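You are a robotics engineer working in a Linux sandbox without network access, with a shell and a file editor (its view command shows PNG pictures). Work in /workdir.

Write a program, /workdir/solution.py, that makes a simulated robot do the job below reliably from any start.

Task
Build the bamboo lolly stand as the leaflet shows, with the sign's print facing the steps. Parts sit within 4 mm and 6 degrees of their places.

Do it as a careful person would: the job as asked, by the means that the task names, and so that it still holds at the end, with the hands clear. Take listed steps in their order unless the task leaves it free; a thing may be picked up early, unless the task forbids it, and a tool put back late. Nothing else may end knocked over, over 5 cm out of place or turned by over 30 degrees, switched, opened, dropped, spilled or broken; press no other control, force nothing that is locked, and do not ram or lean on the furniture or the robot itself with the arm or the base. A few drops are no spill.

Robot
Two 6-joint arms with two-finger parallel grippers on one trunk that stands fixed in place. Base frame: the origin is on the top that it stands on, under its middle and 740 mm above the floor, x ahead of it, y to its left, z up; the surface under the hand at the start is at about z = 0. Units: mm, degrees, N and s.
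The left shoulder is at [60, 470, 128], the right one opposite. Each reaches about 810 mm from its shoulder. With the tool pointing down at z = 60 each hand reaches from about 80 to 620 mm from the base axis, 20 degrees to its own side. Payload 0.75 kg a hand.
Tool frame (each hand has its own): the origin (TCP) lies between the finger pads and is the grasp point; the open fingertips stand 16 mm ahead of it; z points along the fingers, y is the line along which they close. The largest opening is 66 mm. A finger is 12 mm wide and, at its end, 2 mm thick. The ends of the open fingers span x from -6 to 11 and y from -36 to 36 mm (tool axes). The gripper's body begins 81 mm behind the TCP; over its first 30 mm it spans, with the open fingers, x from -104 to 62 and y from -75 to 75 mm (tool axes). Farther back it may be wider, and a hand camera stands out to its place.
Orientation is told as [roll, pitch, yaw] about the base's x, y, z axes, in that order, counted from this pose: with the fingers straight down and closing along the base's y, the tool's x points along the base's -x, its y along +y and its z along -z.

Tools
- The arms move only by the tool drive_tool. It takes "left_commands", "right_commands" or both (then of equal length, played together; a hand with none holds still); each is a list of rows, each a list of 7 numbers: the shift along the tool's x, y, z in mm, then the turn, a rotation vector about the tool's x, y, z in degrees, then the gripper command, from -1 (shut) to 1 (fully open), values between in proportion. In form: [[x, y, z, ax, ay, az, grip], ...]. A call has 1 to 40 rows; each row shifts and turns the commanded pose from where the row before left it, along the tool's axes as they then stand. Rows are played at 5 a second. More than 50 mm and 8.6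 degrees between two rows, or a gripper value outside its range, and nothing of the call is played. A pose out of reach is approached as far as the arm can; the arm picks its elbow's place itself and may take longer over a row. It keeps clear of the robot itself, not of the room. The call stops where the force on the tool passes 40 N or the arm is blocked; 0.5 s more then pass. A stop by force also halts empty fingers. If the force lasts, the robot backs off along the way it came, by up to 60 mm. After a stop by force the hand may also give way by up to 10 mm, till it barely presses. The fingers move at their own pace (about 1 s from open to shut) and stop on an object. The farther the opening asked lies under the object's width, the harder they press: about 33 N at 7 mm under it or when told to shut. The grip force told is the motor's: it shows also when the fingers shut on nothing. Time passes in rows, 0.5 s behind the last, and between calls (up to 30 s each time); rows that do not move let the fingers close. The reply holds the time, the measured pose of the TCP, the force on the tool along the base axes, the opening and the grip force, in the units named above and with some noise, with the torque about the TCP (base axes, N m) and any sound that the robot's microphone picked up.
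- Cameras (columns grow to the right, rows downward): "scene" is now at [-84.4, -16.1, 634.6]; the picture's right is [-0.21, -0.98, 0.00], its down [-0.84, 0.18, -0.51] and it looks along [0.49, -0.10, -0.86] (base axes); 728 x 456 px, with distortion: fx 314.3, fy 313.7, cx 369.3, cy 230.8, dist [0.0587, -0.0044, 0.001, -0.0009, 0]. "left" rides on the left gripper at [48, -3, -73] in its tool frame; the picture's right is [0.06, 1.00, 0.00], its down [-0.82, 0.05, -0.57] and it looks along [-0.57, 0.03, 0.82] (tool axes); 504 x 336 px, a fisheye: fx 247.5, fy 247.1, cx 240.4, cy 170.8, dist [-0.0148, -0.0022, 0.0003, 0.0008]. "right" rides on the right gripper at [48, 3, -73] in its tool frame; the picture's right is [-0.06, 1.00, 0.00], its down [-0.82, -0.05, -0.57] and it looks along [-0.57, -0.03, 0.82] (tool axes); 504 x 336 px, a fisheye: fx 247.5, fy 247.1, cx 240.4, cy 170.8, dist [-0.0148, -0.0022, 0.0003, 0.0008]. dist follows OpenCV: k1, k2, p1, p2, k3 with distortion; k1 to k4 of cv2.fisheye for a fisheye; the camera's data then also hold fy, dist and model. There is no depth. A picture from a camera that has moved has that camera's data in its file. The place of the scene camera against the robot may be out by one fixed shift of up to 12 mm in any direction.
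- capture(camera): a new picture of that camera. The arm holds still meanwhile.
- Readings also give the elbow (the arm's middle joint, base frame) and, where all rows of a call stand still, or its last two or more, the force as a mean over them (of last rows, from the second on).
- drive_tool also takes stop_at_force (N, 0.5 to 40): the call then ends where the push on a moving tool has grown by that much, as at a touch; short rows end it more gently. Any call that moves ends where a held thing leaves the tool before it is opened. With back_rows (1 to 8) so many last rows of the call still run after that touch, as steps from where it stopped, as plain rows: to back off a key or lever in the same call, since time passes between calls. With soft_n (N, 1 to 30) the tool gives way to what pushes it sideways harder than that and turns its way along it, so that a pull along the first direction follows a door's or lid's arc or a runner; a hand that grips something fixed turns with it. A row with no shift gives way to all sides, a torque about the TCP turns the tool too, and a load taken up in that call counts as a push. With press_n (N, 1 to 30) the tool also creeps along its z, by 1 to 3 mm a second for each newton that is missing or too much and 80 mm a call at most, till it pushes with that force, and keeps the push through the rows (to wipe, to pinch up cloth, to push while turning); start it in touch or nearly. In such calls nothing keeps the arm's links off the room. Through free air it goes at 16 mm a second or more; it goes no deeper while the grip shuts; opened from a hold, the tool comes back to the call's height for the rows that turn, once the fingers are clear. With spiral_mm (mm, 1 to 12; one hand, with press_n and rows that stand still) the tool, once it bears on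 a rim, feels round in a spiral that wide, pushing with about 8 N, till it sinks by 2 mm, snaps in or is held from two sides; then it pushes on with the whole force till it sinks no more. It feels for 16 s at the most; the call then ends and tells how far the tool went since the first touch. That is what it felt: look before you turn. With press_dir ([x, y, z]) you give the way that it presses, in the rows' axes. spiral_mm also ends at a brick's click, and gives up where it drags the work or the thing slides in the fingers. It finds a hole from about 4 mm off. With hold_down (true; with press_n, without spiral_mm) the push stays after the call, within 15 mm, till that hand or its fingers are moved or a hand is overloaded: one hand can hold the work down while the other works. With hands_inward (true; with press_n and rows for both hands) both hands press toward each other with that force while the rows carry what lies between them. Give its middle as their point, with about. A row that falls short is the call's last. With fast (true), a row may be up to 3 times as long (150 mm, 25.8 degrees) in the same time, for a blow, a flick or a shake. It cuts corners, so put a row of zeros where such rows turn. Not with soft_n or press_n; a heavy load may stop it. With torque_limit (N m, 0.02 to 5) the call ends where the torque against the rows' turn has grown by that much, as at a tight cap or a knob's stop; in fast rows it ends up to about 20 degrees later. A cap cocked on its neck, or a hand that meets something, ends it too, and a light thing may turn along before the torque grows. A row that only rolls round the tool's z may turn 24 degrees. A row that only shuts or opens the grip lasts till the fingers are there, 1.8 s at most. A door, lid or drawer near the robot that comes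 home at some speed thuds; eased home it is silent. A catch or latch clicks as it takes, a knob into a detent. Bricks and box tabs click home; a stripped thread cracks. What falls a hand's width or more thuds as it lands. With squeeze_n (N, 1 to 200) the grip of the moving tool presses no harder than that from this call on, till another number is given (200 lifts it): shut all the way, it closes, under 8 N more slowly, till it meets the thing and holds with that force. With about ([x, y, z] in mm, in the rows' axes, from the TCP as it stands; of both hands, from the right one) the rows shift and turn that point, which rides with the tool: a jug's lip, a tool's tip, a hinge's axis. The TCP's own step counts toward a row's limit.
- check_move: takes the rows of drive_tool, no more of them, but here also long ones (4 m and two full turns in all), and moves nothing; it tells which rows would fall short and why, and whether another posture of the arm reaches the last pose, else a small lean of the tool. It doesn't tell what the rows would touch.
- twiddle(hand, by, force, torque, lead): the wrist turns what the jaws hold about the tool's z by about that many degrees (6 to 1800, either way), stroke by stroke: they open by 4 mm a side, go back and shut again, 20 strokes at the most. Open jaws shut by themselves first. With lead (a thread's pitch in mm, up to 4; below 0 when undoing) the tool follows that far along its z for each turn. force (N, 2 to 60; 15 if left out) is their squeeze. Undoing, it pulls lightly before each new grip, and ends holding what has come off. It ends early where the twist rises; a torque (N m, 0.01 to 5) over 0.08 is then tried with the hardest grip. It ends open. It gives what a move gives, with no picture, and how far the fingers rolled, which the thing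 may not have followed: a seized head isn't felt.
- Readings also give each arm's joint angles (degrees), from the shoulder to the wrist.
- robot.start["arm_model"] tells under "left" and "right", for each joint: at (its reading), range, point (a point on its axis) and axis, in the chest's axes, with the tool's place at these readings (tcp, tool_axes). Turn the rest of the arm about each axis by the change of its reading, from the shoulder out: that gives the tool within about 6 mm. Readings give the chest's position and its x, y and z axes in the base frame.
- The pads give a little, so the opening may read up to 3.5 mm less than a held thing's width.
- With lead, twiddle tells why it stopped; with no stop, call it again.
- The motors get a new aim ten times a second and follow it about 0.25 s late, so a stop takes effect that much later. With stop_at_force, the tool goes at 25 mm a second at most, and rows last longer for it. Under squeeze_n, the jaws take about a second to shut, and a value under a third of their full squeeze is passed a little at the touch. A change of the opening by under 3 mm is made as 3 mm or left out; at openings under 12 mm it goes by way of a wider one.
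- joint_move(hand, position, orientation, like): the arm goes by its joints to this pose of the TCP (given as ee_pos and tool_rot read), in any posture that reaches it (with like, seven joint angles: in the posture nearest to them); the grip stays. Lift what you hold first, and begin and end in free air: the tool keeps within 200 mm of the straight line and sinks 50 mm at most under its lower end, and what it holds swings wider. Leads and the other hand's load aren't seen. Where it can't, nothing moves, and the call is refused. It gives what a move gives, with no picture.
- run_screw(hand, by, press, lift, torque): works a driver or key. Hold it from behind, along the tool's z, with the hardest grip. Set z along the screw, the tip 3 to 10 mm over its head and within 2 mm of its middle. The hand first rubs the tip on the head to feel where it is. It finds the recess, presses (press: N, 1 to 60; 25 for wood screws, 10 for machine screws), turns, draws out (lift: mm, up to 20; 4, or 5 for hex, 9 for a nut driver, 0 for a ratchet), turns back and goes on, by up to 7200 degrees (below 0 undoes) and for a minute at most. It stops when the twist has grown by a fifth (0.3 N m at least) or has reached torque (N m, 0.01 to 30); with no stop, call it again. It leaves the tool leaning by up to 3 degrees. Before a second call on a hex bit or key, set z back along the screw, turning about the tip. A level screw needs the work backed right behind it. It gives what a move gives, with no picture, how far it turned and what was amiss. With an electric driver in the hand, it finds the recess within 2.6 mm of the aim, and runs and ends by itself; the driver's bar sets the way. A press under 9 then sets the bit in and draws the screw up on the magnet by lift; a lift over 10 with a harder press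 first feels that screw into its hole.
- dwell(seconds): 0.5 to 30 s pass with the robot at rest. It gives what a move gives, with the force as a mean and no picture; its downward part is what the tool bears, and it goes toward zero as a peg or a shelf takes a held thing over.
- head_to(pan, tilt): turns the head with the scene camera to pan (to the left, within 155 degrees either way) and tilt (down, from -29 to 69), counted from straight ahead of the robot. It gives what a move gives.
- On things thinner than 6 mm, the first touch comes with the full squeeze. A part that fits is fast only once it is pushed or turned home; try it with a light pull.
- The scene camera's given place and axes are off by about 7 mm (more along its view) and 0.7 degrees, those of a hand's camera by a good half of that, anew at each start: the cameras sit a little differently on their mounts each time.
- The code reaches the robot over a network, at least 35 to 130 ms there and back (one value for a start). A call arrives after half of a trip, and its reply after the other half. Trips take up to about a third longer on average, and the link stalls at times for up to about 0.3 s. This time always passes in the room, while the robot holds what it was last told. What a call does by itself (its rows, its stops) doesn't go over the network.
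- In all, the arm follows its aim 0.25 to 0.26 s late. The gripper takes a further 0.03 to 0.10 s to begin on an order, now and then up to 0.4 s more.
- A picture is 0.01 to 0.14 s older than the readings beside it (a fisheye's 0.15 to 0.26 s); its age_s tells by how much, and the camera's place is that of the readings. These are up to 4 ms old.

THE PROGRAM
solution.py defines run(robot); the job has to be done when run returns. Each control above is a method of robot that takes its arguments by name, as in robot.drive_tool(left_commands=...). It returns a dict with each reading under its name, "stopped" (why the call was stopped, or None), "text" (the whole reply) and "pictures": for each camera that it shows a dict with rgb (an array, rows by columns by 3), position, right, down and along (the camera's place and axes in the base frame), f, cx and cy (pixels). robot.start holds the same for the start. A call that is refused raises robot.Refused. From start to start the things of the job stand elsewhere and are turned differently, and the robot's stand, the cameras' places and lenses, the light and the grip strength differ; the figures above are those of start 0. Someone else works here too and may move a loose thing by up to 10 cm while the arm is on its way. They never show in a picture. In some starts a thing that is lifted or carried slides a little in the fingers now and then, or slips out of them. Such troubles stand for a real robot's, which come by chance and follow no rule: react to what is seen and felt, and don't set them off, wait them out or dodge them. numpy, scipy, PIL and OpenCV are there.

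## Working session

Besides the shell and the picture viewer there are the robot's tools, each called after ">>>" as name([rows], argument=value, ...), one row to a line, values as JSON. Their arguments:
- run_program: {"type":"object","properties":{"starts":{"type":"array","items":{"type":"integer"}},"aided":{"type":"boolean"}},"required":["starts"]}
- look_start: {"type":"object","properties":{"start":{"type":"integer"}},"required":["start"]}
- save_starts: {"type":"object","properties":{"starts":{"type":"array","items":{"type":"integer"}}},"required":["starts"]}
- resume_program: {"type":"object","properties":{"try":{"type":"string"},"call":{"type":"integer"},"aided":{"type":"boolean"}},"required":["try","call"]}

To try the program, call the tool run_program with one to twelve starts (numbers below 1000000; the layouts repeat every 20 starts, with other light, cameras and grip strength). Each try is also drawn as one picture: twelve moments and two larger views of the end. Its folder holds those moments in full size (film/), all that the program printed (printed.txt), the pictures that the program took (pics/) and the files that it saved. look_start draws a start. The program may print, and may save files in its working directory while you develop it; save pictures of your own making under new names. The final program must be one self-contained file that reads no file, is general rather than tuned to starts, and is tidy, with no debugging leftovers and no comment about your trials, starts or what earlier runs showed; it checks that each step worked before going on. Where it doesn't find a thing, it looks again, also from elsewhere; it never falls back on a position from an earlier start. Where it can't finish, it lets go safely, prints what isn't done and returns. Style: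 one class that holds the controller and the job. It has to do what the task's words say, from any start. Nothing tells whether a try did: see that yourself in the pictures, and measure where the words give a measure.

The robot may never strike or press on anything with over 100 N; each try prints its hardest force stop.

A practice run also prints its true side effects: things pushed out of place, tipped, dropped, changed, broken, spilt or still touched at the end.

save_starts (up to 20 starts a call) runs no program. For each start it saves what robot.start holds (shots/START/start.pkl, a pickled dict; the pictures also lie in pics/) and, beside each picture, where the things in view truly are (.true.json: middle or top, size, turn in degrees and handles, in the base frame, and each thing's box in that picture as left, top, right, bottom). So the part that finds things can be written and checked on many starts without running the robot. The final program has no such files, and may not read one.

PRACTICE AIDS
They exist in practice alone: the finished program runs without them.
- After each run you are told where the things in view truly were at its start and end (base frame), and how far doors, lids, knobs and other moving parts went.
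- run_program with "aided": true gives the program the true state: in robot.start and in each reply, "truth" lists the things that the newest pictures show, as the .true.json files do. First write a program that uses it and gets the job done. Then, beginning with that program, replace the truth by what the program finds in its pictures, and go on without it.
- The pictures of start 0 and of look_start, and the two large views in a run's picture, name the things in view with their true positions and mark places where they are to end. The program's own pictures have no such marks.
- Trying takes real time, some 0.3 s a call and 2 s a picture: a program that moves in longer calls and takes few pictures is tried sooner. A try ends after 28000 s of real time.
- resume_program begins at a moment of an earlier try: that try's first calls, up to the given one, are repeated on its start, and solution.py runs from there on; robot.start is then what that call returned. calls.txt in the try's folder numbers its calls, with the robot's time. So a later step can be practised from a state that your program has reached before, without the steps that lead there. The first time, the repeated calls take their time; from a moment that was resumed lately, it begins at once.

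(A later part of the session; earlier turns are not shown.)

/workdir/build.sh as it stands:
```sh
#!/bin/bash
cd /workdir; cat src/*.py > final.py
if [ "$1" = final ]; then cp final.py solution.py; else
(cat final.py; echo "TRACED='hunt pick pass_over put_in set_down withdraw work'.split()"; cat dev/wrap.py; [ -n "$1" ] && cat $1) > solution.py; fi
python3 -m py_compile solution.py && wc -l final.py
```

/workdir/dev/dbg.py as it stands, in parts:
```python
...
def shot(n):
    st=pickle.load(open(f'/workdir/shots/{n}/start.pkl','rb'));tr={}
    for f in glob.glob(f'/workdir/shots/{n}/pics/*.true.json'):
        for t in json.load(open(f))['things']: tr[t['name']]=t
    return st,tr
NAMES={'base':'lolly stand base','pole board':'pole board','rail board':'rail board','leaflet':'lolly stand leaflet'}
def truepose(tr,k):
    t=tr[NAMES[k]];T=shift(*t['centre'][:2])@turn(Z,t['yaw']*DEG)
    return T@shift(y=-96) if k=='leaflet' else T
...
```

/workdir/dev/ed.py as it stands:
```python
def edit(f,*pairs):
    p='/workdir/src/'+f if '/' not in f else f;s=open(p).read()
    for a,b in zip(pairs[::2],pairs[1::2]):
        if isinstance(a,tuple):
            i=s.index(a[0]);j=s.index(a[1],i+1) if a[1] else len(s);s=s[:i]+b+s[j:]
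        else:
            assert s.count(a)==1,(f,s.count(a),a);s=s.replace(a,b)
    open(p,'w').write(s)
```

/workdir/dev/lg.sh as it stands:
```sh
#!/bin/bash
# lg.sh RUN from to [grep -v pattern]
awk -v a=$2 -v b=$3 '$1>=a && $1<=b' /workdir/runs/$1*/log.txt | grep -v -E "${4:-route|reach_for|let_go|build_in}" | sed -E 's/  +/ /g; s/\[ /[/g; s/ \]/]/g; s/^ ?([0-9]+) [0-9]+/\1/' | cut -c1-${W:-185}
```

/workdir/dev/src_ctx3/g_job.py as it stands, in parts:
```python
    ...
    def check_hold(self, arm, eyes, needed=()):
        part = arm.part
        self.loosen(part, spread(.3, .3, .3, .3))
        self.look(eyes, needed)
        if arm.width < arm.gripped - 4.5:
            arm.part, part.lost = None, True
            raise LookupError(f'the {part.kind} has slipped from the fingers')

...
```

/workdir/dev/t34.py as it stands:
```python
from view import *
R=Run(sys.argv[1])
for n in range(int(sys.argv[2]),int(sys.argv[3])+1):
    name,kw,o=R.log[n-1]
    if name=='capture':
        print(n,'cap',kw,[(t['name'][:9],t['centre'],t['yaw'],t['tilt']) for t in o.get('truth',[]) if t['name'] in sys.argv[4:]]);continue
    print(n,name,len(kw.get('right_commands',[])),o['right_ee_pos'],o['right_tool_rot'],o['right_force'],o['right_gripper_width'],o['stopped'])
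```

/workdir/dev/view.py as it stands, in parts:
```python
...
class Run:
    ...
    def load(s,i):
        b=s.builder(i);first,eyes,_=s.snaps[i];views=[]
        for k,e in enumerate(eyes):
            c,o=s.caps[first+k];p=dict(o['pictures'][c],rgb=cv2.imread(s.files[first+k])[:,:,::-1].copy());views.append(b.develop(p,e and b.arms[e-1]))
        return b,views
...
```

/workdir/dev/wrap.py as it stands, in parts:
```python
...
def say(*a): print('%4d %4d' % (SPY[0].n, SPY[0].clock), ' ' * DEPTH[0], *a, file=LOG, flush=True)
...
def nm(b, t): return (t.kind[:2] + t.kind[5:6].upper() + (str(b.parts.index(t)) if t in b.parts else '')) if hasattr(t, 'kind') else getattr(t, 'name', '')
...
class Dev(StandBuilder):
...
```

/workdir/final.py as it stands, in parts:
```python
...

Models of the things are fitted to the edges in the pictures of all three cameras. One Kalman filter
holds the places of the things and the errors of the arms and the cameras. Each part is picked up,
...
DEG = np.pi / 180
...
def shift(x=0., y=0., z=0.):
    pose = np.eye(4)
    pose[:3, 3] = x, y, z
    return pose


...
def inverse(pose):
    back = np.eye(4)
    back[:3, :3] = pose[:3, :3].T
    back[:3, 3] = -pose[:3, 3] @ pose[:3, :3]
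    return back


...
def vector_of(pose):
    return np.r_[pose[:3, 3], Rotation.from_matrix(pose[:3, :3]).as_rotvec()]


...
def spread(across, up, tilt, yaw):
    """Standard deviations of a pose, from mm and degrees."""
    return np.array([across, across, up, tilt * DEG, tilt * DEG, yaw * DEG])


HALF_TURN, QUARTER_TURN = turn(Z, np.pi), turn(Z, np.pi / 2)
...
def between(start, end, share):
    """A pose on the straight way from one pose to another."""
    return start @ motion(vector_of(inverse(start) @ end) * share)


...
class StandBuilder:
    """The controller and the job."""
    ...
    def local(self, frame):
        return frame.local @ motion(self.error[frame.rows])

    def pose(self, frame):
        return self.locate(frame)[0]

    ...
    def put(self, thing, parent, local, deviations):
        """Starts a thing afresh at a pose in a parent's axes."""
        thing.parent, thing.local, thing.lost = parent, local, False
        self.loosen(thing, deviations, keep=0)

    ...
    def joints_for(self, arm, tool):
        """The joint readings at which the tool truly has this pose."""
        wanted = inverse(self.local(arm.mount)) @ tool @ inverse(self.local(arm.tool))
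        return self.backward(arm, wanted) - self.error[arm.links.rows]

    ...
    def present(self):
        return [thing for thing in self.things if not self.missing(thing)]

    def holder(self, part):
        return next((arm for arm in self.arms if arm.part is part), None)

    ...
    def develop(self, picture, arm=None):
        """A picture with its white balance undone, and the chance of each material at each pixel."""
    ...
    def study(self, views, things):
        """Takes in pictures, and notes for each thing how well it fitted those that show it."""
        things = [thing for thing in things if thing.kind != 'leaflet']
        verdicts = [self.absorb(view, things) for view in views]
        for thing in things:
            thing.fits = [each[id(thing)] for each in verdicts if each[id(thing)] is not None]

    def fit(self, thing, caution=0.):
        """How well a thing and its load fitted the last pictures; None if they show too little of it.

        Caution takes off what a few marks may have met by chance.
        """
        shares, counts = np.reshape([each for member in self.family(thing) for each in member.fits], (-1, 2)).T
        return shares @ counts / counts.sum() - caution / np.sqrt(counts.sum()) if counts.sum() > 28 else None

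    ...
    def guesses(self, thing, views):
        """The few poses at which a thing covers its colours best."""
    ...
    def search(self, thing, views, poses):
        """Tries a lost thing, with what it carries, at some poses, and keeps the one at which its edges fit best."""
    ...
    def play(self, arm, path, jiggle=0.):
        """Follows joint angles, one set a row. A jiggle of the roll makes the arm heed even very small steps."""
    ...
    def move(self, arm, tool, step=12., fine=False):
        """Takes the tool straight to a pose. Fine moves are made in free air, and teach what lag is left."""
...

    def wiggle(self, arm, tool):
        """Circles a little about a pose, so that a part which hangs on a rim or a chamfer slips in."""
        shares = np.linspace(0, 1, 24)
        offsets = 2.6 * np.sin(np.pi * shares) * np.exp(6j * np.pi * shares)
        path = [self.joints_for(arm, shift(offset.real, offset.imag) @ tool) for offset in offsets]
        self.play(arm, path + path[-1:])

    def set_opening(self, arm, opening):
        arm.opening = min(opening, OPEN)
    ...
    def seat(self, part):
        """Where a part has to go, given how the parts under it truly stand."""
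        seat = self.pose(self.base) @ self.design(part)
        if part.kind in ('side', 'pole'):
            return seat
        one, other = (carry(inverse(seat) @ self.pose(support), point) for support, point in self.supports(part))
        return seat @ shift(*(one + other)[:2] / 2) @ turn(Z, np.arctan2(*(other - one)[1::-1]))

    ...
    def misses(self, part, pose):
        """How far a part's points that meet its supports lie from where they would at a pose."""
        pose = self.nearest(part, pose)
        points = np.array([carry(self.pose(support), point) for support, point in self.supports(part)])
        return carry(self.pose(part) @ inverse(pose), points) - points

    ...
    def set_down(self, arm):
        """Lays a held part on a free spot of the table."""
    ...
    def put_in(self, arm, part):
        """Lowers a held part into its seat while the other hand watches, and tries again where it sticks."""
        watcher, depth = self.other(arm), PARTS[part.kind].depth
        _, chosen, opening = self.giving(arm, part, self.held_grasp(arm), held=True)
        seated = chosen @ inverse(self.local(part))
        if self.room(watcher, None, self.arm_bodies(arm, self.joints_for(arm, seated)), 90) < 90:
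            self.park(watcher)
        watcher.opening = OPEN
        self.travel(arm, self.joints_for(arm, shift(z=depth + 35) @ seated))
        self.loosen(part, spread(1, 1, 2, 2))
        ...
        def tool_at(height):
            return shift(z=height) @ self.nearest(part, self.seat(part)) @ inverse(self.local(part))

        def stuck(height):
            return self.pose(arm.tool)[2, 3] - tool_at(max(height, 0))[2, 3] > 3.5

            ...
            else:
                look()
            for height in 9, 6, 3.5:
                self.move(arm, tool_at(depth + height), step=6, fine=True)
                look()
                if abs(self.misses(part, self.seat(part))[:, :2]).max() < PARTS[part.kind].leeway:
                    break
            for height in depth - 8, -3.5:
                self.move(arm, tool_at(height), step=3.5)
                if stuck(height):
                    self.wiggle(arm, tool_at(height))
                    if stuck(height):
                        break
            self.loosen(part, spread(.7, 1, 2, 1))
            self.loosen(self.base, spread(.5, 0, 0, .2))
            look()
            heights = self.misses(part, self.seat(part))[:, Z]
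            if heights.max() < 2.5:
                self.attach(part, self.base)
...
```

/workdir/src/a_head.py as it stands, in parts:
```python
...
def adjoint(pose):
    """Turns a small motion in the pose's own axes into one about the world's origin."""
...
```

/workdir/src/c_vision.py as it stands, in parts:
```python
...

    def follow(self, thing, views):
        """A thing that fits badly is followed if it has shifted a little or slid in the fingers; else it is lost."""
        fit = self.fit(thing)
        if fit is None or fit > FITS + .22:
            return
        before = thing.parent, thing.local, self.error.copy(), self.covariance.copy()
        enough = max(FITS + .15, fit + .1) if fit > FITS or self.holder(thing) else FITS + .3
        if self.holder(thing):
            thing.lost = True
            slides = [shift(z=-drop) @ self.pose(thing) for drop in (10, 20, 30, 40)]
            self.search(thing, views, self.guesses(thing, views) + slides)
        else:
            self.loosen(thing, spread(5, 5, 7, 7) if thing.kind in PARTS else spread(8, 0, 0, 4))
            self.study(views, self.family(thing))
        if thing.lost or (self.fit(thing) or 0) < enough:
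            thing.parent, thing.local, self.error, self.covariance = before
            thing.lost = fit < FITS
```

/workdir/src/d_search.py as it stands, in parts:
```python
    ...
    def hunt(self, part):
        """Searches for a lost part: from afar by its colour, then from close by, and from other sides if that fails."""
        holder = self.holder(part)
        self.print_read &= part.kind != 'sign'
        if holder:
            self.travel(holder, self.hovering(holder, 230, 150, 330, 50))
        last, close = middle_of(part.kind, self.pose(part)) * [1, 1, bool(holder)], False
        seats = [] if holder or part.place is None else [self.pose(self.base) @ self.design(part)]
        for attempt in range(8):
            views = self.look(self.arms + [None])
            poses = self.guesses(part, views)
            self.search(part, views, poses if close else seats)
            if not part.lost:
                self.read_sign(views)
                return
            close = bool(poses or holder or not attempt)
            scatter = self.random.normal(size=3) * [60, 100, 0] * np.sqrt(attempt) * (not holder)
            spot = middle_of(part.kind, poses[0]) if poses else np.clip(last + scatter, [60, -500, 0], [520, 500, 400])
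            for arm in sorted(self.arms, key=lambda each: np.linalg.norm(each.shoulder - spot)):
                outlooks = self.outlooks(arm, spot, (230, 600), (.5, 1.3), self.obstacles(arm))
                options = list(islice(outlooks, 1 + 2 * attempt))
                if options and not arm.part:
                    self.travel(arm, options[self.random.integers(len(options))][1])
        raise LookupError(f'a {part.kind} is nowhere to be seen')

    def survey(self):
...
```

>>> save_starts(starts=[220,221,222,223,224,225,226,227,228,229,230,231,232,233,234,235,236,237,238,239])

```text
shots/220: start.pkl, pics/000_scene.true.json, pics/000_right.true.json, pics/000_left.true.json
shots/221: start.pkl, pics/000_scene.true.json, pics/000_right.true.json, pics/000_left.true.json
shots/222: start.pkl, pics/000_scene.true.json, pics/000_right.true.json, pics/000_left.true.json
shots/223: start.pkl, pics/000_scene.true.json, pics/000_right.true.json, pics/000_left.true.json
shots/224: start.pkl, pics/000_scene.true.json, pics/000_right.true.json, pics/000_left.true.json
shots/225: start.pkl, pics/000_scene.true.json, pics/000_right.true.json, pics/000_left.true.json
shots/226: start.pkl, pics/000_scene.true.json, pics/000_right.true.json, pics/000_left.true.json
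shots/227: start.pkl, pics/000_scene.true.json, pics/000_right.true.json, pics/000_left.true.json
shots/228: start.pkl, pics/000_scene.true.json, pics/000_right.true.json, pics/000_left.true.json
shots/229: start.pkl, pics/000_scene.true.json, pics/000_right.true.json, pics/000_left.true.json
shots/230: start.pkl, pics/000_scene.true.json, pics/000_right.true.json, pics/000_left.true.json
shots/231: start.pkl, pics/000_scene.true.json, pics/000_right.true.json, pics/000_left.true.json
shots/232: start.pkl, pics/000_scene.true.json, pics/000_right.true.json, pics/000_left.true.json
shots/233: start.pkl, pics/000_scene.true.json, pics/000_right.true.json, pics/000_left.true.json
shots/234: start.pkl, pics/000_scene.true.json, pics/000_right.true.json, pics/000_left.true.json
shots/235: start.pkl, pics/000_scene.true.json, pics/000_right.true.json, pics/000_left.true.json
shots/236: start.pkl, pics/000_scene.true.json, pics/000_right.true.json, pics/000_left.true.json
shots/237: start.pkl, pics/000_scene.true.json, pics/000_right.true.json, pics/000_left.true.json
shots/238: start.pkl, pics/000_scene.true.json, pics/000_right.true.json, pics/000_left.true.json
shots/239: start.pkl, pics/000_scene.true.json, pics/000_right.true.json, pics/000_left.true.json
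```

```bash
cd /workdir; cd dev; cat > t36.py <<'E'
# first-look search on saved starts
from dbg import *
for n in map(int,sys.argv[1:]):
    st,tr=shot(n);b=StandBuilder(Record(start=st));views=[b.develop(st['pictures']['scene'])];out=[]
    for k in ('pole board','rail board','base'):
        t=b.carriers[k];b.search(t,views,b.guesses(t,views))
        if t.lost: out.append(k[:4]+' LOST');continue
        e=vector_of(inverse(truepose(tr,k))@b.pose(t));d=np.hypot(*e[:2]);a=abs(e[5])/DEG
        out.append('%s %.2f %2.0f/%.0f%s'%(k[:4],b.fit(t),d,a,' WRONG' if d>25 or a>8 else ''))
    if not b.base.lost:
        b.put(b.base,None,b.pose(b.base)@HALF_TURN,spread(7,0,0,3));b.study(views,[b.base]);out.append('flipped %.2f'%(b.fit(b.base) or 0))
    print(n,' | '.join(out),flush=True)
E
(python3 t36.py $(seq 200 219) > o1.txt 2>&1 &); python3 t36.py $(seq 220 239) > o2.txt 2>&1; sleep 8; cat o1.txt o2.txt
```

```text
200 pole 1.00  3/0 | rail 0.96  4/1 | base 1.00  5/0 | flipped 0.80
201 pole 0.98 11/1 | rail 0.98  2/1 | base 0.99  4/1 | flipped 0.79
202 pole 1.00  6/0 | rail 0.93  4/0 | base 0.91  5/0 | flipped 0.66
203 pole 1.00 12/0 | rail 0.95 11/0 | base 0.97 12/0 | flipped 0.69
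204 pole 0.98 14/0 | rail 0.94 16/0 | base 0.89 17/0 | flipped 0.76
205 pole 0.98 15/1 | rail 0.94 15/0 | base 0.99 15/0 | flipped 0.88
206 pole 0.99  7/0 | rail 0.97 10/0 | base 0.97  8/0 | flipped 0.80
207 pole 1.00  4/1 | rail 0.97  6/0 | base 1.00  6/0 | flipped 0.81
208 pole 1.00  9/1 | rail 1.00  9/1 | base 0.99  7/1 | flipped 0.75
209 pole 0.99 12/0 | rail 0.93  8/0 | base 0.99 11/0 | flipped 0.72
210 pole 0.99 19/1 | rail 0.99 22/1 | base 1.00 20/1 | flipped 0.75
211 pole 1.00  5/1 | rail 0.90  4/1 | base 0.98  1/1 | flipped 0.76
212 pole 0.96  4/1 | rail 0.98  7/0 | base 0.97  4/1 | flipped 0.83
213 pole 1.00 13/1 | rail 0.91  8/1 | base 0.98 11/0 | flipped 0.82
214 pole 0.98  9/1 | rail 0.94  3/0 | base 1.00  6/1 | flipped 0.71
215 pole 1.00 11/0 | rail 0.94 13/0 | base 0.99 12/0 | flipped 0.72
216 pole 0.96 10/0 | rail 0.98 12/0 | base 0.98 11/0 | flipped 0.82
217 pole 1.00 13/1 | rail 0.96 11/0 | base 0.93 11/0 | flipped 0.74
218 pole 0.98 20/0 | rail 0.97 16/0 | base 1.00 18/0 | flipped 0.74
219 pole 1.00  7/0 | rail 0.97  4/0 | base 0.99  5/0 | flipped 0.76
220 pole 0.98  8/0 | rail 0.95 15/1 | base 1.00 12/1 | flipped 0.86
221 pole 0.98 19/0 | rail 0.96 17/0 | base 0.98 17/0 | flipped 0.77
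222 pole 1.00  9/0 | rail 0.92  9/0 | base 1.00 12/0 | flipped 0.74
223 pole 0.98  5/0 | rail 0.98  6/0 | base 1.00  5/0 | flipped 0.81
224 pole 0.99 14/1 | rail 0.88  5/1 | base 0.99  9/1 | flipped 0.75
225 pole 0.85 19/1 | rail 0.90 22/0 | base 0.98 20/0 | flipped 0.83
226 pole 0.98  7/0 | rail 0.93  4/0 | base 1.00  7/0 | flipped 0.79
227 pole 0.99 12/0 | rail 0.95 12/0 | base 0.92 10/0 | flipped 0.71
228 pole 1.00  9/0 | rail 0.95  7/0 | base 0.94  7/0 | flipped 0.71
229 pole 1.00 15/1 | rail 0.93 15/0 | base 0.99 15/0 | flipped 0.72
230 pole 1.00  5/0 | rail 0.98  2/1 | base 0.99  6/0 | flipped 0.73
231 pole 1.00 12/1 | rail 0.85  6/1 | base 0.97  9/1 | flipped 0.80
232 pole 0.98 11/0 | rail 0.96 10/0 | base 0.99 10/1 | flipped 0.82
233 pole 1.00 11/0 | rail 0.84 10/0 | base 0.99 10/0 | flipped 0.74
234 pole 0.99  1/0 | rail 0.95  3/0 | base 1.00  4/0 | flipped 0.74
235 pole 1.00 14/0 | rail 0.95 13/0 | base 0.99 13/0 | flipped 0.73
236 pole 0.96  8/0 | rail 0.97 10/0 | base 0.99 10/0 | flipped 0.77
237 pole 1.00 10/0 | rail 0.97 13/1 | base 0.92 15/0 | flipped 0.73
238 pole 0.98 12/1 | rail 0.97 15/1 | base 0.99 13/0 | flipped 0.82
239 pole 1.00 14/0 | rail 0.98 14/0 | base 0.99 15/0 | flipped 0.71
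```

```bash
cd /workdir/dev; python3 - <<'E'
from ed import edit
edit('c_vision.py',
'''    def follow(self, thing, views):
        """A thing that fits badly is followed if it has shifted a little or slid in the fingers; else it is lost."""
        fit = self.fit(thing)
''','''    def check_hold(self, part, views):
        """Takes it that a held part has crept or turned between the pads, if the pictures fit that better."""
        fit, before = self.fit(part), (self.error.copy(), self.covariance.copy(), part.fits)
        if fit is not None and fit < .9:
            ways = adjoint(inverse(self.local(part))) * CREEP
            self.covariance[part.rows, part.rows] += ways @ ways.T
            self.study(views, [part])
            if (self.fit(part) or 0) < fit + .04:
                self.error, self.covariance, part.fits = before

    def follow(self, thing, views):
        """A thing that fits badly is followed if it has shifted a little or slid in the fingers; else it is lost."""
        if self.holder(thing):
            self.check_hold(thing, views)
        fit = self.fit(thing)
''')
edit('a_head.py',"CRANK =","CREEP = np.array([3, .5, 3, .5 * DEG, 4 * DEG, .5 * DEG])  # how a part may shift in the fingers, in the tool's axes\nCRANK =")
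E
cat > t37.py <<'E'
from view import *
tot=0
for run in sys.argv[1:]:
    R=Run(run);out=[]
    for i in range(len(R.snaps)):
        arms=R.snaps[i][2]['arms']
        if not any(a.part for a in arms) or len(R.snaps[i][1])<3: continue
        b,views=R.load(i);part=[a.part for a in b.arms if a.part][0]
        b.study(views,b.present());f0=b.fit(part);m0=b.misses(part,b.seat(part));tot+=1
        if abs(m0).max()>70: continue
        b.check_hold(part,views);f1=b.fit(part);m1=b.misses(part,b.seat(part))
        if f1!=f0: out.append('%d %s %.2f>%.2f d%.1f'%(i,part.kind[:4],f0,f1,np.linalg.norm((m1-m0)[:,:2],axis=1).max()))
    print(run,' | '.join(out),flush=True)
print(tot)
E
(timeout 560 python3 t37.py 023_start104 023_start100 023_start101 023_start102 023_start105 023_start106 > o1.txt 2>&1 &); timeout 560 python3 t37.py 023_start103 023_start107 023_start108 023_start109 023_start110 023_start111 > o2.txt 2>&1; sleep 10; cat o1.txt o2.txt
```

```text
023_start104 19 side 0.56>0.70 d2.2 | 20 side 0.61>0.80 d2.2 | 21 side 0.81>0.86 d0.3 | 22 side 0.65>0.71 d1.6 | 23 side 0.76>0.87 d1.3 | 25 side 0.56>0.67 d1.4 | 28 side 0.67>0.71 d2.0 | 97 pole 0.68>0.76 d1.6 | 105 pole 0.63>0.68 d0.1
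023_start100 13 side 0.74>0.79 d0.8
023_start101 11 side 0.81>0.85 d0.5 | 58 pole 0.66>0.74 d0.3 | 71 pole 0.74>0.78 d0.2 | 72 pole 0.71>0.77 d2.3
023_start102 70 pole 0.69>0.78 d0.0 | 71 pole 0.62>0.67 d0.8 | 72 pole 0.70>0.75 d0.8 | 81 pole 0.70>0.75 d0.0 | 82 pole 0.65>0.73 d0.8
023_start105 66 pole 0.79>0.83 d0.1 | 77 pole 0.61>0.65 d0.2
023_start103 69 pole 0.83>0.89 d0.2
023_start107 
023_start108 
023_start109 72 pole 0.63>0.73 d0.7
023_start110 21 side 0.71>0.75 d0.3 | 61 pole 0.80>0.85 d1.1
```

```bash
cd /workdir/dev; python3 - <<'E'
from ed import edit
edit('e_motion.py',
("    def wiggle(self, arm, tool):","        self.play(arm, path + path[-1:])\n\n    def set_opening"),
'''    def wiggle(self, arm, tool):
        """Eases the tool to a pose in small circles, so that a part which meets a rim or a chamfer slips in."""
        start, shares = self.pose(arm.tool), np.linspace(0, 1, 36)
        offsets = 2.8 * np.sin(np.pi * shares) ** .5 * np.exp(9j * np.pi * shares)
        path = [self.joints_for(arm, shift(offset.real, offset.imag) @ between(start, tool, min(1.4 * share, 1)))
                for offset, share in zip(offsets, shares)]
''')
edit('g_job.py',
'''                self.move(arm, tool_at(height), step=3.5)
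                if stuck(height):
''','''                if attempt == 0 or height < 0:
                    self.move(arm, tool_at(height), step=3.5)
                if stuck(height):
''',
"and tries again where it sticks.","and tries again in circles if it sticks.")
E
python3 -c "
import numpy as np
s=np.linspace(0,1,36);print((np.sin(np.pi*s)**.5)[[0,1,-2,-1]])"
cat > bias.py <<'E'

# wrong aim, for practice
_RNG = np.random.default_rng(5); _BIAS = {}
_seat = Dev.seat
def seat(s, part):
    k = s.parts.index(part)
    if k not in _BIAS: a = _RNG.uniform(0, 7); _BIAS[k] = shift(3 * np.cos(a), 3 * np.sin(a))
    return _seat(s, part) @ _BIAS[k]
Dev.seat = seat
E
cd ..; ./build.sh dev/bias.py; awk 'length>120{print FNR":"$0}' final.py
```

```text
[0.00000000e+00 2.99398245e-01 2.99398245e-01 1.10663761e-08]
1697 final.py
```

>>> run_program(starts=[0,9,103,104], aided=true)

```text
start 0: the program ran to its end; ended at 871 s after 541 calls; force stops 0; side effects: none; picture: runs/026_start0/film.png
truly, at the start (base frame, mm): lolly stand base middle [321.0, -57.0, 12.0], turned 93.0 degrees; stepped side middle [307.0, 331.0, 57.0], turned -90.0 degrees; bamboo pole middle [414.0, 330.0, 80.0], turned -90.0 degrees; stepped side middle [306.0, 231.0, 57.0], turned -90.0 degrees; bamboo pole middle [413.0, 230.0, 80.0], turned -90.0 degrees; slotted rail middle [273.0, -396.0, 23.0], turned -79.0 degrees; slotted rail middle [334.0, -384.0, 23.0], turned -79.0 degrees; slotted rail middle [394.0, -372.0, 23.0], turned -79.0 degrees; price sign middle [452.0, -360.0, 48.0], turned -79.0 degrees; pole board middle [341.0, 280.0, 8.0], turned -90.0 degrees; lolly stand leaflet middle [616.0, -10.0, 133.0], turned -90.0 degrees; rail board middle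 [359.0, -379.0, 12.0], turned -79.0 degrees
truly, at the end (base frame, mm): lolly stand base middle [322.0, -56.0, 12.0], turned 93.0 degrees; stepped side middle [336.0, 30.0, 60.0], turned 93.0 degrees; bamboo pole middle [253.0, 41.0, 83.0], turned -95.0 degrees; stepped side middle [345.0, -140.0, 60.0], turned 93.0 degrees; bamboo pole middle [264.0, -159.0, 83.0], turned 147.0 degrees; slotted rail middle [378.0, -52.0, 53.0], turned 93.0 degrees; slotted rail middle [340.0, -55.0, 78.0], turned -87.0 degrees; slotted rail middle [302.0, -57.0, 103.0], turned -87.0 degrees; price sign middle [258.0, -59.0, 182.0], turned 93.0 degrees; pole board middle [341.0, 281.0, 8.0], turned -90.0 degrees; rail board middle [359.0, -379.0, 12.0], turned -79.0 degrees
The stand is built.
calls 541 shots 257 clock 870 real 1460 cpu 103

start 9: the program ran to its end; ended at 1341 s after 818 calls; force stops 0; side effects: none; picture: runs/026_start9/film.png
truly, at the start (base frame, mm): lolly stand base middle [311.0, -4.0, 12.0], turned -93.0 degrees; stepped side middle [314.0, 353.0, 57.0], turned -91.0 degrees; bamboo pole middle [421.0, 351.0, 80.0], turned -91.0 degrees; stepped side middle [313.0, 253.0, 57.0], turned -91.0 degrees; bamboo pole middle [420.0, 251.0, 80.0], turned -91.0 degrees; slotted rail middle [269.0, -305.0, 23.0], turned -85.0 degrees; slotted rail middle [331.0, -299.0, 23.0], turned -85.0 degrees; slotted rail middle [393.0, -294.0, 23.0], turned -85.0 degrees; price sign middle [451.0, -288.0, 48.0], turned -85.0 degrees; rail board middle [357.0, -297.0, 12.0], turned -85.0 degrees; pole board middle [349.0, 302.0, 8.0], turned -91.0 degrees; lolly stand leaflet middle [597.0, -30.0, 133.0], turned -90.0 degrees
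truly, at the end (base frame, mm): lolly stand base middle [311.0, -4.0, 12.0], turned -93.0 degrees; stepped side middle [297.0, 82.0, 60.0], turned -93.0 degrees; bamboo pole middle [380.0, 93.0, 83.0], turned -107.0 degrees; stepped side middle [289.0, -88.0, 60.0], turned -93.0 degrees; bamboo pole middle [370.0, -106.0, 83.0], turned 179.0 degrees; slotted rail middle [256.0, -1.0, 53.0], turned -93.0 degrees; slotted rail middle [294.0, -3.0, 78.0], turned 87.0 degrees; slotted rail middle [331.0, -6.0, 103.0], turned -93.0 degrees; price sign middle [375.0, -7.0, 182.0], turned -93.0 degrees; pole board middle [349.0, 300.0, 8.0], turned -90.0 degrees; rail board middle [357.0, -297.0, 12.0], turned -85.0 degrees
The stand is built.
calls 818 shots 406 clock 1340 real 2384 cpu 210

start 103: the program ran to its end; ended at 731 s after 466 calls; force stops 0; side effects: none; picture: runs/026_start103/film.png
truly, at the start (base frame, mm): lolly stand base middle [239.0, -26.0, 12.0], turned 169.0 degrees; stepped side middle [251.0, 361.0, 57.0], turned -86.0 degrees; bamboo pole middle [358.0, 368.0, 80.0], turned -86.0 degrees; stepped side middle [258.0, 261.0, 57.0], turned -86.0 degrees; bamboo pole middle [365.0, 268.0, 80.0], turned -86.0 degrees; slotted rail middle [221.0, -322.0, 23.0], turned -92.0 degrees; slotted rail middle [283.0, -324.0, 23.0], turned -92.0 degrees; slotted rail middle [345.0, -326.0, 23.0], turned -92.0 degrees; price sign middle [403.0, -329.0, 48.0], turned -92.0 degrees; lolly stand leaflet middle [557.0, -96.0, 133.0], turned -87.0 degrees; rail board middle [309.0, -325.0, 12.0], turned -92.0 degrees; pole board middle [290.0, 313.0, 8.0], turned -86.0 degrees
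truly, at the end (base frame, mm): lolly stand base middle [239.0, -25.0, 12.0], turned 169.0 degrees; stepped side middle [159.0, 9.0, 60.0], turned 169.0 degrees; bamboo pole middle [129.0, -69.0, 83.0], turned -152.0 degrees; stepped side middle [326.0, -23.0, 60.0], turned 169.0 degrees; bamboo pole middle [325.0, -106.0, 83.0], turned 133.0 degrees; slotted rail middle [249.0, 31.0, 53.0], turned -11.0 degrees; slotted rail middle [243.0, -7.0, 78.0], turned 169.0 degrees; slotted rail middle [235.0, -44.0, 103.0], turned 169.0 degrees; price sign middle [227.0, -87.0, 182.0], turned 169.0 degrees; rail board middle [309.0, -325.0, 12.0], turned -92.0 degrees; pole board middle [289.0, 314.0, 8.0], turned -86.0 degrees
The stand is built.
calls 466 shots 220 clock 731 real 1178 cpu 98

start 104: the program ran to its end; ended at 1225 s after 787 calls; force stops 0; side effects: none; picture: runs/026_start104/film.png
truly, at the start (base frame, mm): lolly stand base middle [336.0, 81.0, 12.0], turned 17.0 degrees; stepped side middle [315.0, 429.0, 57.0], turned -93.0 degrees; bamboo pole middle [422.0, 423.0, 80.0], turned -93.0 degrees; stepped side middle [309.0, 329.0, 57.0], turned -93.0 degrees; bamboo pole middle [416.0, 323.0, 80.0], turned -93.0 degrees; slotted rail middle [276.0, -234.0, 23.0], turned -99.0 degrees; slotted rail middle [337.0, -244.0, 23.0], turned -99.0 degrees; slotted rail middle [399.0, -253.0, 23.0], turned -99.0 degrees; price sign middle [457.0, -263.0, 48.0], turned -99.0 degrees; pole board middle [347.0, 377.0, 8.0], turned -93.0 degrees; rail board middle [363.0, -248.0, 12.0], turned -99.0 degrees; lolly stand leaflet middle [627.0, 70.0, 133.0], turned -90.0 degrees
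truly, at the end (base frame, mm): lolly stand base middle [337.0, 77.0, 12.0], turned 18.0 degrees; stepped side middle [262.0, 34.0, 60.0], turned 18.0 degrees; bamboo pole middle [222.0, 108.0, 83.0], turned -120.0 degrees; stepped side middle [423.0, 86.0, 60.0], turned 18.0 degrees; bamboo pole middle [413.0, 169.0, 83.0], turned -121.0 degrees; slotted rail middle [354.0, 23.0, 53.0], turned 18.0 degrees; slotted rail middle [342.0, 60.0, 78.0], turned 18.0 degrees; slotted rail middle [332.0, 96.0, 103.0], turned 18.0 degrees; price sign middle [318.0, 139.0, 182.0], turned 18.0 degrees; pole board middle [346.0, 377.0, 8.0], turned -93.0 degrees; rail board middle [364.0, -248.0, 12.0], turned -99.0 degrees
The stand is built.
calls 787 shots 386 clock 1224 real 2035 cpu 158
```

```bash
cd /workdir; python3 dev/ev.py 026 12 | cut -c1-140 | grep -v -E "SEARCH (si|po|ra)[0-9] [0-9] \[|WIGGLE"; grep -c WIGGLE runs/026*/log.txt
```

```text
== 026_start0 si0:4 si1:4 ra2:4 ra3:4 ra4:4 po5:8 po6:9 si7:10 le 
== 026_start9 si0:11 si1:7 ra2:4 ra3:5 ra3:8 ra4:4 po5:4 po6:5 si7:5 le 
    268 390 !! drive_tool stopped in row 7 (right hand): the held thing left the tool; the commanded pose is now the measured one []
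    268 390 XX RuntimeError the right arm did not arrive: stopped in row 7 (right hand): the held thing left the tool; the commanded pose is
    280 406 SEARCH ra3 4 LOST
    280 406 FOLLOW ra3 0.00 -> 0.23 LOST [0. 0. -0. -0. -0. 0.]
    280 406 hunt ra3
    285 414 SEARCH ra3 0 LOST
    290 424 SEARCH ra3 1 LOST
    295 431 SEARCH ra3 1 LOST
    301 450 SEARCH ra3 2 LOST
    306 460 SEARCH ra3 1 LOST
    311 469 SEARCH ra3 1 LOST
    316 474 SEARCH ra3 1 LOST
    321 480 SEARCH ra3 2 LOST
    322 488 XX LookupError a rail is nowhere to be seen
    332 503 hunt ra3
    337 508 SEARCH ra3 0 LOST
    342 516 SEARCH ra3 1 LOST
    347 523 SEARCH ra3 3 LOST
    352 533 SEARCH ra3 1 LOST
    357 540 SEARCH ra3 2 LOST
    362 548 SEARCH ra3 3 LOST
    367 554 SEARCH ra3 1 LOST
    372 560 SEARCH ra3 1 LOST
    374 577 XX LookupError a rail is nowhere to be seen
    390 599 SEARCH ra3 0 LOST
    395 608 SEARCH ra3 2 LOST
    401 623 SEARCH ra3 1 LOST
    407 639 SEARCH ra3 1 LOST
    413 654 SEARCH ra3 2 LOST
    419 673 SEARCH ra3 1 LOST
    424 681 SEARCH ra3 1 LOST
    430 696 SEARCH ra3 1 LOST
    447 731 SEARCH ra3 0 LOST
    452 739 SEARCH ra3 1 LOST
    458 755 SEARCH ra3 1 LOST
    464 773 SEARCH ra3 1 LOST
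    470 792 SEARCH ra3 2 LOST
    476 811 SEARCH ra3 1 LOST
    483 833 SEARCH ra3 2 LOST
    488 841 SEARCH ra3 1 LOST
    501 868 XX LookupError the rail has slipped from the fingers
    515 878 SEARCH ra3 1 LOST
== 026_start103 si0:4 si1:4 ra2:4 ra3:5 ra4:4 po5:6 po6:5 si7:6 le 
== 026_start104 si0:4 si1:19 si1:22 si1:6 ra2:6 ra3:5 ra4:4 po5:5 po6:7 si7:4 le 
    192 296 XX RuntimeError the side does not go in
    328 488 XX RuntimeError the side does not go in
runs/026_start0/log.txt:10
runs/026_start103/log.txt:4
runs/026_start104/log.txt:16
runs/026_start9/log.txt:9
```

```bash
cd /workdir; W=170 dev/lg.sh 026_start9 246 286 'zzz'; W=170 dev/lg.sh 026_start9 489 530 'zzz'; cd dev; python3 t34.py 026_start9 262 280 'slotted rail' | cut -c1-250; grep -n " 268 \| 280 " ../runs/026_start9/log.txt | head -0
```

```text
246 48.0L[ba:78 ra3:92] 48.1R[ba:99 ra3:98] 48.2S[ba:87 ra3:84] miss [1. -0.6 50. 1.3 -0.6 49.4] sd0.51
247 move r [-1.2 0.6 -18.2] err [-0.2 0.2 0.2] [-0.2 -1.2 -2.2]
247 route l 3 [-42. -9. 96. -30. 78. -9.]
252 49.0L[ba:97 ra3:99] 49.1R[ba:99 ra3:99] 49.2S[ba:85 ra3:95] miss [-0.3 -1.7 26.4 -0.6 -1.7 27.5] sd0.34
253 move r [0.5 1.7 -4.4] err [0.4 -0.4 -0.2] [1.3 0.9 2.8]
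257 50.0L[ba:97 ra3:98] 50.1R[ba:99 ra3:99] 50.2S[ba:88 ra3:99] miss [1.2 0.7 25.4 1.5 0.6 25.] sd0.33
258 move r [-1.4 -0.7 -5.7] err [0.3 -0.5 -0.3] [1.4 1.2 5.6]
262 51.0L[ba:96 ra3:99] 51.1R[ba:99 ra3:99] 51.2S[ba:87 ra3:99] miss [1.3 1.1 25.3 1.7 1. 24.7] sd0.33
263 move r [-1.5 -1.1 -8.] err [0.1 -0.5 -0.5] [1.2 0.6 3.5]
267 FOLLOW ra3 0.66 -> 0.79 [0. -0.3 1.4 0.9 -0.8 -0.2]
267 52.0L[ra3:92] 52.1R[ra3:70] 52.2S[ra3:89] ra3[0.1 0.1 2.2 1.2 -0.2 -0.2] miss [0.5 0.3 22.5 1.1 0.3 21.8] sd0.39
268 !! drive_tool stopped in row 7 (right hand): the held thing left the tool; the commanded pose is now the measured one []
268 XX RuntimeError the right arm did not arrive: stopped in row 7 (right hand): the held thing left the tool; the commanded pose is now the measured one
268 withdraw left
268 withdraw right
270 move r [0. 0. 45.] err [-0.3 0.6 0.3] [-0.7 0.1 -3.]
270 work
272 route l 1 [-25. -24. 96. 1. 107. 11.]
273 route r 2 [25. -24. 96. -1. 107. -8.]
280 55.0S[ra3:0] 55.1L[] 55.2R[ra3:0]
280 SEARCH ra3 4 LOST
280 FOLLOW ra3 0.00 -> 0.23 LOST [0. 0. -0. -0. -0. 0.]
280 hunt ra3
280 route r 1 [63. 5. 64. -1. 110. 14.]
285 56.0L[] 56.1R[ba:39 raB:47 si0:7 ra2:2] 56.2S[]
285 SEARCH ra3 0 LOST
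285 route l 1 [-74. -11. 78. 11. 51. 95.]
489 XX LookupError a rail is nowhere to be seen
489 withdraw left
489 withdraw right
489 work
491 route l 1 [-25. -24. 96. 1. 107. 11.]
493 route r 1 [25. -24. 96. -1. 107. -9.]
500 99.0S[] 99.1L[] 99.2R[raB:35 si7:0]
500 hunt ra3
500 route r 1 [62. 5. 64. -1. 110. 14.]
501 XX LookupError the rail has slipped from the fingers
501 withdraw left
501 withdraw right
501 work
503 route r 1 [25. -24. 95. -1. 107. -8.]
505 grip r 66 65.7
511 102.0S[] 102.1L[] 102.2R[]
511 hunt ra3
515 103.0L[] 103.1R[] 103.2S[]
515 SEARCH ra3 1 LOST
515 route r 1 [26. -29. 125. -0. 87. -28.]
516 route l 1 [-63. 33. 56. -34. 64. -14.]
521 104.0L[] 104.1R[] 104.2S[]
521 SEARCH ra3 5 [252.2 -348.8 14. 4.9 -29. -157.7]
521 surveyed 11100000
521 truth ra3 [256.0, -347.0, 18.0] -160.0 159 est-true [-4.3 -0.4 0.]
521 plan ra3 right (19,0,13 l15+) 1.3 None
521 pick ra3
521 route l 1 [-25. -24. 96. 1. 107. 11.]
522 route r 2 [48. -0. 125. -12. 77. 37.]
526 105.0R[ra3:99] 105.1S[ra3:99] ra3[0.5 0.1 0.2 0.2 0.2 0.]
527 move r [-5.7 -14.5 -28.9] err [-0.1 -0.1 0.] [1. 0.5 0.9]
530 106.0R[ra3:99] 106.1S[ra3:99]
262 cap {'camera': 'scene'} [('slotted r', [255.0, 0.0, 53.0], -93.0, 0), ('slotted r', [298.0, -1.0, 103.0], -93.0, 1), ('slotted r', [393.0, -294.0, 23.0], -85.0, 0)]
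263 drive_tool 5 [295.2, 4.0, 104.0] [-0.9, -16.5, 86.4] [1.5, 2.2, 7.7] 30.9 None
264 dwell 0 [294.9, 3.8, 103.5] [-0.8, -16.4, 86.3] [0.2, 0.9, 6.4] 30.8 None
265 cap {'camera': 'left'} [('slotted r', [255.0, 0.0, 53.0], -93.0, 0), ('slotted r', [297.0, -2.0, 100.0], -93.0, 10), ('slotted r', [393.0, -294.0, 23.0], -85.0, 0)]
266 cap {'camera': 'right'} [('slotted r', [255.0, 0.0, 53.0], -93.0, 0), ('slotted r', [297.0, -2.0, 100.0], -93.0, 10), ('slotted r', [393.0, -294.0, 23.0], -85.0, 0)]
267 cap {'camera': 'scene'} [('slotted r', [255.0, 0.0, 53.0], -93.0, 0), ('slotted r', [297.0, -2.0, 100.0], -93.0, 10), ('slotted r', [393.0, -294.0, 23.0], -85.0, 0)]
268 drive_tool 7 [289.4, 4.3, 85.3] [1.3, -16.1, 85.6] [-0.2, -0.9, 0.5] 4.5 stopped in row 7 (right hand): the held thing left the tool; the commanded pose is now the measured one
269 joint_move 0 [288.9, 4.4, 85.2] [1.4, -16.0, 85.4] [3.9, 5.7, 1.5] 4.5 None
270 drive_tool 9 [288.9, 4.3, 127.4] [1.6, -15.5, 85.2] [-0.8, -1.0, -6.4] 4.5 None
271 dwell 0 [288.9, 4.4, 128.2] [1.6, -15.6, 85.0] [0.6, 0.1, -6.4] 4.5 None
272 cap {'camera': 'scene'} [('slotted r', [255.0, -1.0, 53.0], -93.0, 0), ('slotted r', [290.0, -1.0, 150.0], -94.0, 93), ('slotted r', [393.0, -294.0, 23.0], -85.0, 0)]
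273 drive_tool 0 [289.1, 4.9, 130.0] [1.5, -15.8, 85.0] [0.3, 1.2, -3.4] 4.5 None
274 drive_tool 29 [265.6, -377.7, 318.9] [-1.5, -0.8, 32.8] [6.6, 4.4, 5.4] 4.5 None
275 dwell 0 [265.5, -377.8, 318.7] [-1.5, -0.7, 32.8] [5.8, 4.3, 3.8] 4.5 None
276 cap {'camera': 'scene'} [('slotted r', [255.0, -1.0, 53.0], -93.0, 0), ('slotted r', [268.0, -375.0, 339.0], -146.0, 95), ('slotted r', [393.0, -294.0, 23.0], -85.0, 0)]
277 dwell 0 [265.3, -378.0, 318.6] [-1.5, -0.7, 32.7] [5.1, 1.8, 4.0] 4.5 None
278 cap {'camera': 'scene'} [('slotted r', [255.0, -1.0, 53.0], -93.0, 0), ('slotted r', [268.0, -375.0, 339.0], -146.0, 95), ('slotted r', [393.0, -294.0, 23.0], -85.0, 0)]
279 cap {'camera': 'left'} [('slotted r', [255.0, -1.0, 53.0], -93.0, 0), ('slotted r', [268.0, -375.0, 339.0], -146.0, 95), ('slotted r', [393.0, -294.0, 23.0], -85.0, 0)]
280 cap {'camera': 'right'} [('slotted r', [255.0, -1.0, 53.0], -93.0, 0), ('slotted r', [268.0, -375.0, 339.0], -146.0, 95), ('slotted r', [393.0, -294.0, 23.0], -85.0, 0)]
```

```bash
cd /workdir/dev; python3 - <<'E'
from ed import edit
edit('d_search.py',
'''        """Searches for a lost part: from afar by its colour, then from close by, and from other sides if that fails."""
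''','''        """Searches for a lost part: from afar by its colour, then from close by, and from other sides if that fails.

        A part that cannot be made out in the fingers is laid down and searched for on the table.
        """
''',
"        for attempt in range(8):\n","        for attempt in range(3 if holder else 8):\n",
"        raise LookupError(f'a {part.kind} is nowhere to be seen')\n",
'''        if not holder:
            raise LookupError(f'a {part.kind} is nowhere to be seen')
        self.set_down(holder)
        self.hunt(part)
''')
E
cat > twist.py <<'E'

# a held part cannot be made out, for practice
_RNG = np.random.default_rng(int(time.time() * 1e6) % 10000019)
_BLIND = {int(_RNG.integers(2)), 2 + int(_RNG.integers(3)), 5 + int(_RNG.integers(2)), 7}; _NOW = []
_pick, _search = Dev.pick, Dev.search
def pick(s, part, hold):
    _pick(s, part, hold); k = s.parts.index(part)
    if k in _BLIND: _BLIND.remove(k); _NOW[:] = [part]; part.lost = True; say('MOVED blind', nm(s, part)); raise LookupError('blind')
def search(s, thing, views, poses):
    if thing in _NOW and s.holder(thing): thing.lost = True; return
    _NOW.clear(); _search(s, thing, views, poses)
Dev.pick, Dev.search = pick, search
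E
cd ..; ./build.sh dev/twist.py; sed -n '/def hunt/,/def survey/p' src/d_search.py
```

```text
1703 final.py
    def hunt(self, part):
        """Searches for a lost part: from afar by its colour, then from close by, and from other sides if that fails.

        A part that cannot be made out in the fingers is laid down and searched for on the table.
        """
        holder = self.holder(part)
        self.print_read &= part.kind != 'sign'
        if holder:
            self.travel(holder, self.hovering(holder, 230, 150, 330, 50))
        last, close = middle_of(part.kind, self.pose(part)) * [1, 1, bool(holder)], False
        seats = [] if holder or part.place is None else [self.pose(self.base) @ self.design(part)]
        for attempt in range(3 if holder else 8):
            views = self.look(self.arms + [None])
            poses = self.guesses(part, views)
            self.search(part, views, poses if close else seats)
            if not part.lost:
                self.read_sign(views)
                return
            close = bool(poses or holder or not attempt)
            scatter = self.random.normal(size=3) * [60, 100, 0] * np.sqrt(attempt) * (not holder)
            spot = middle_of(part.kind, poses[0]) if poses else np.clip(last + scatter, [60, -500, 0], [520, 500, 400])
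            for arm in sorted(self.arms, key=lambda each: np.linalg.norm(each.shoulder - spot)):
                outlooks = self.outlooks(arm, spot, (230, 600), (.5, 1.3), self.obstacles(arm))
                options = list(islice(outlooks, 1 + 2 * attempt))
                if options and not arm.part:
                    self.travel(arm, options[self.random.integers(len(options))][1])
        if not holder:
            raise LookupError(f'a {part.kind} is nowhere to be seen')
        self.set_down(holder)
        self.hunt(part)

    def survey(self):
```

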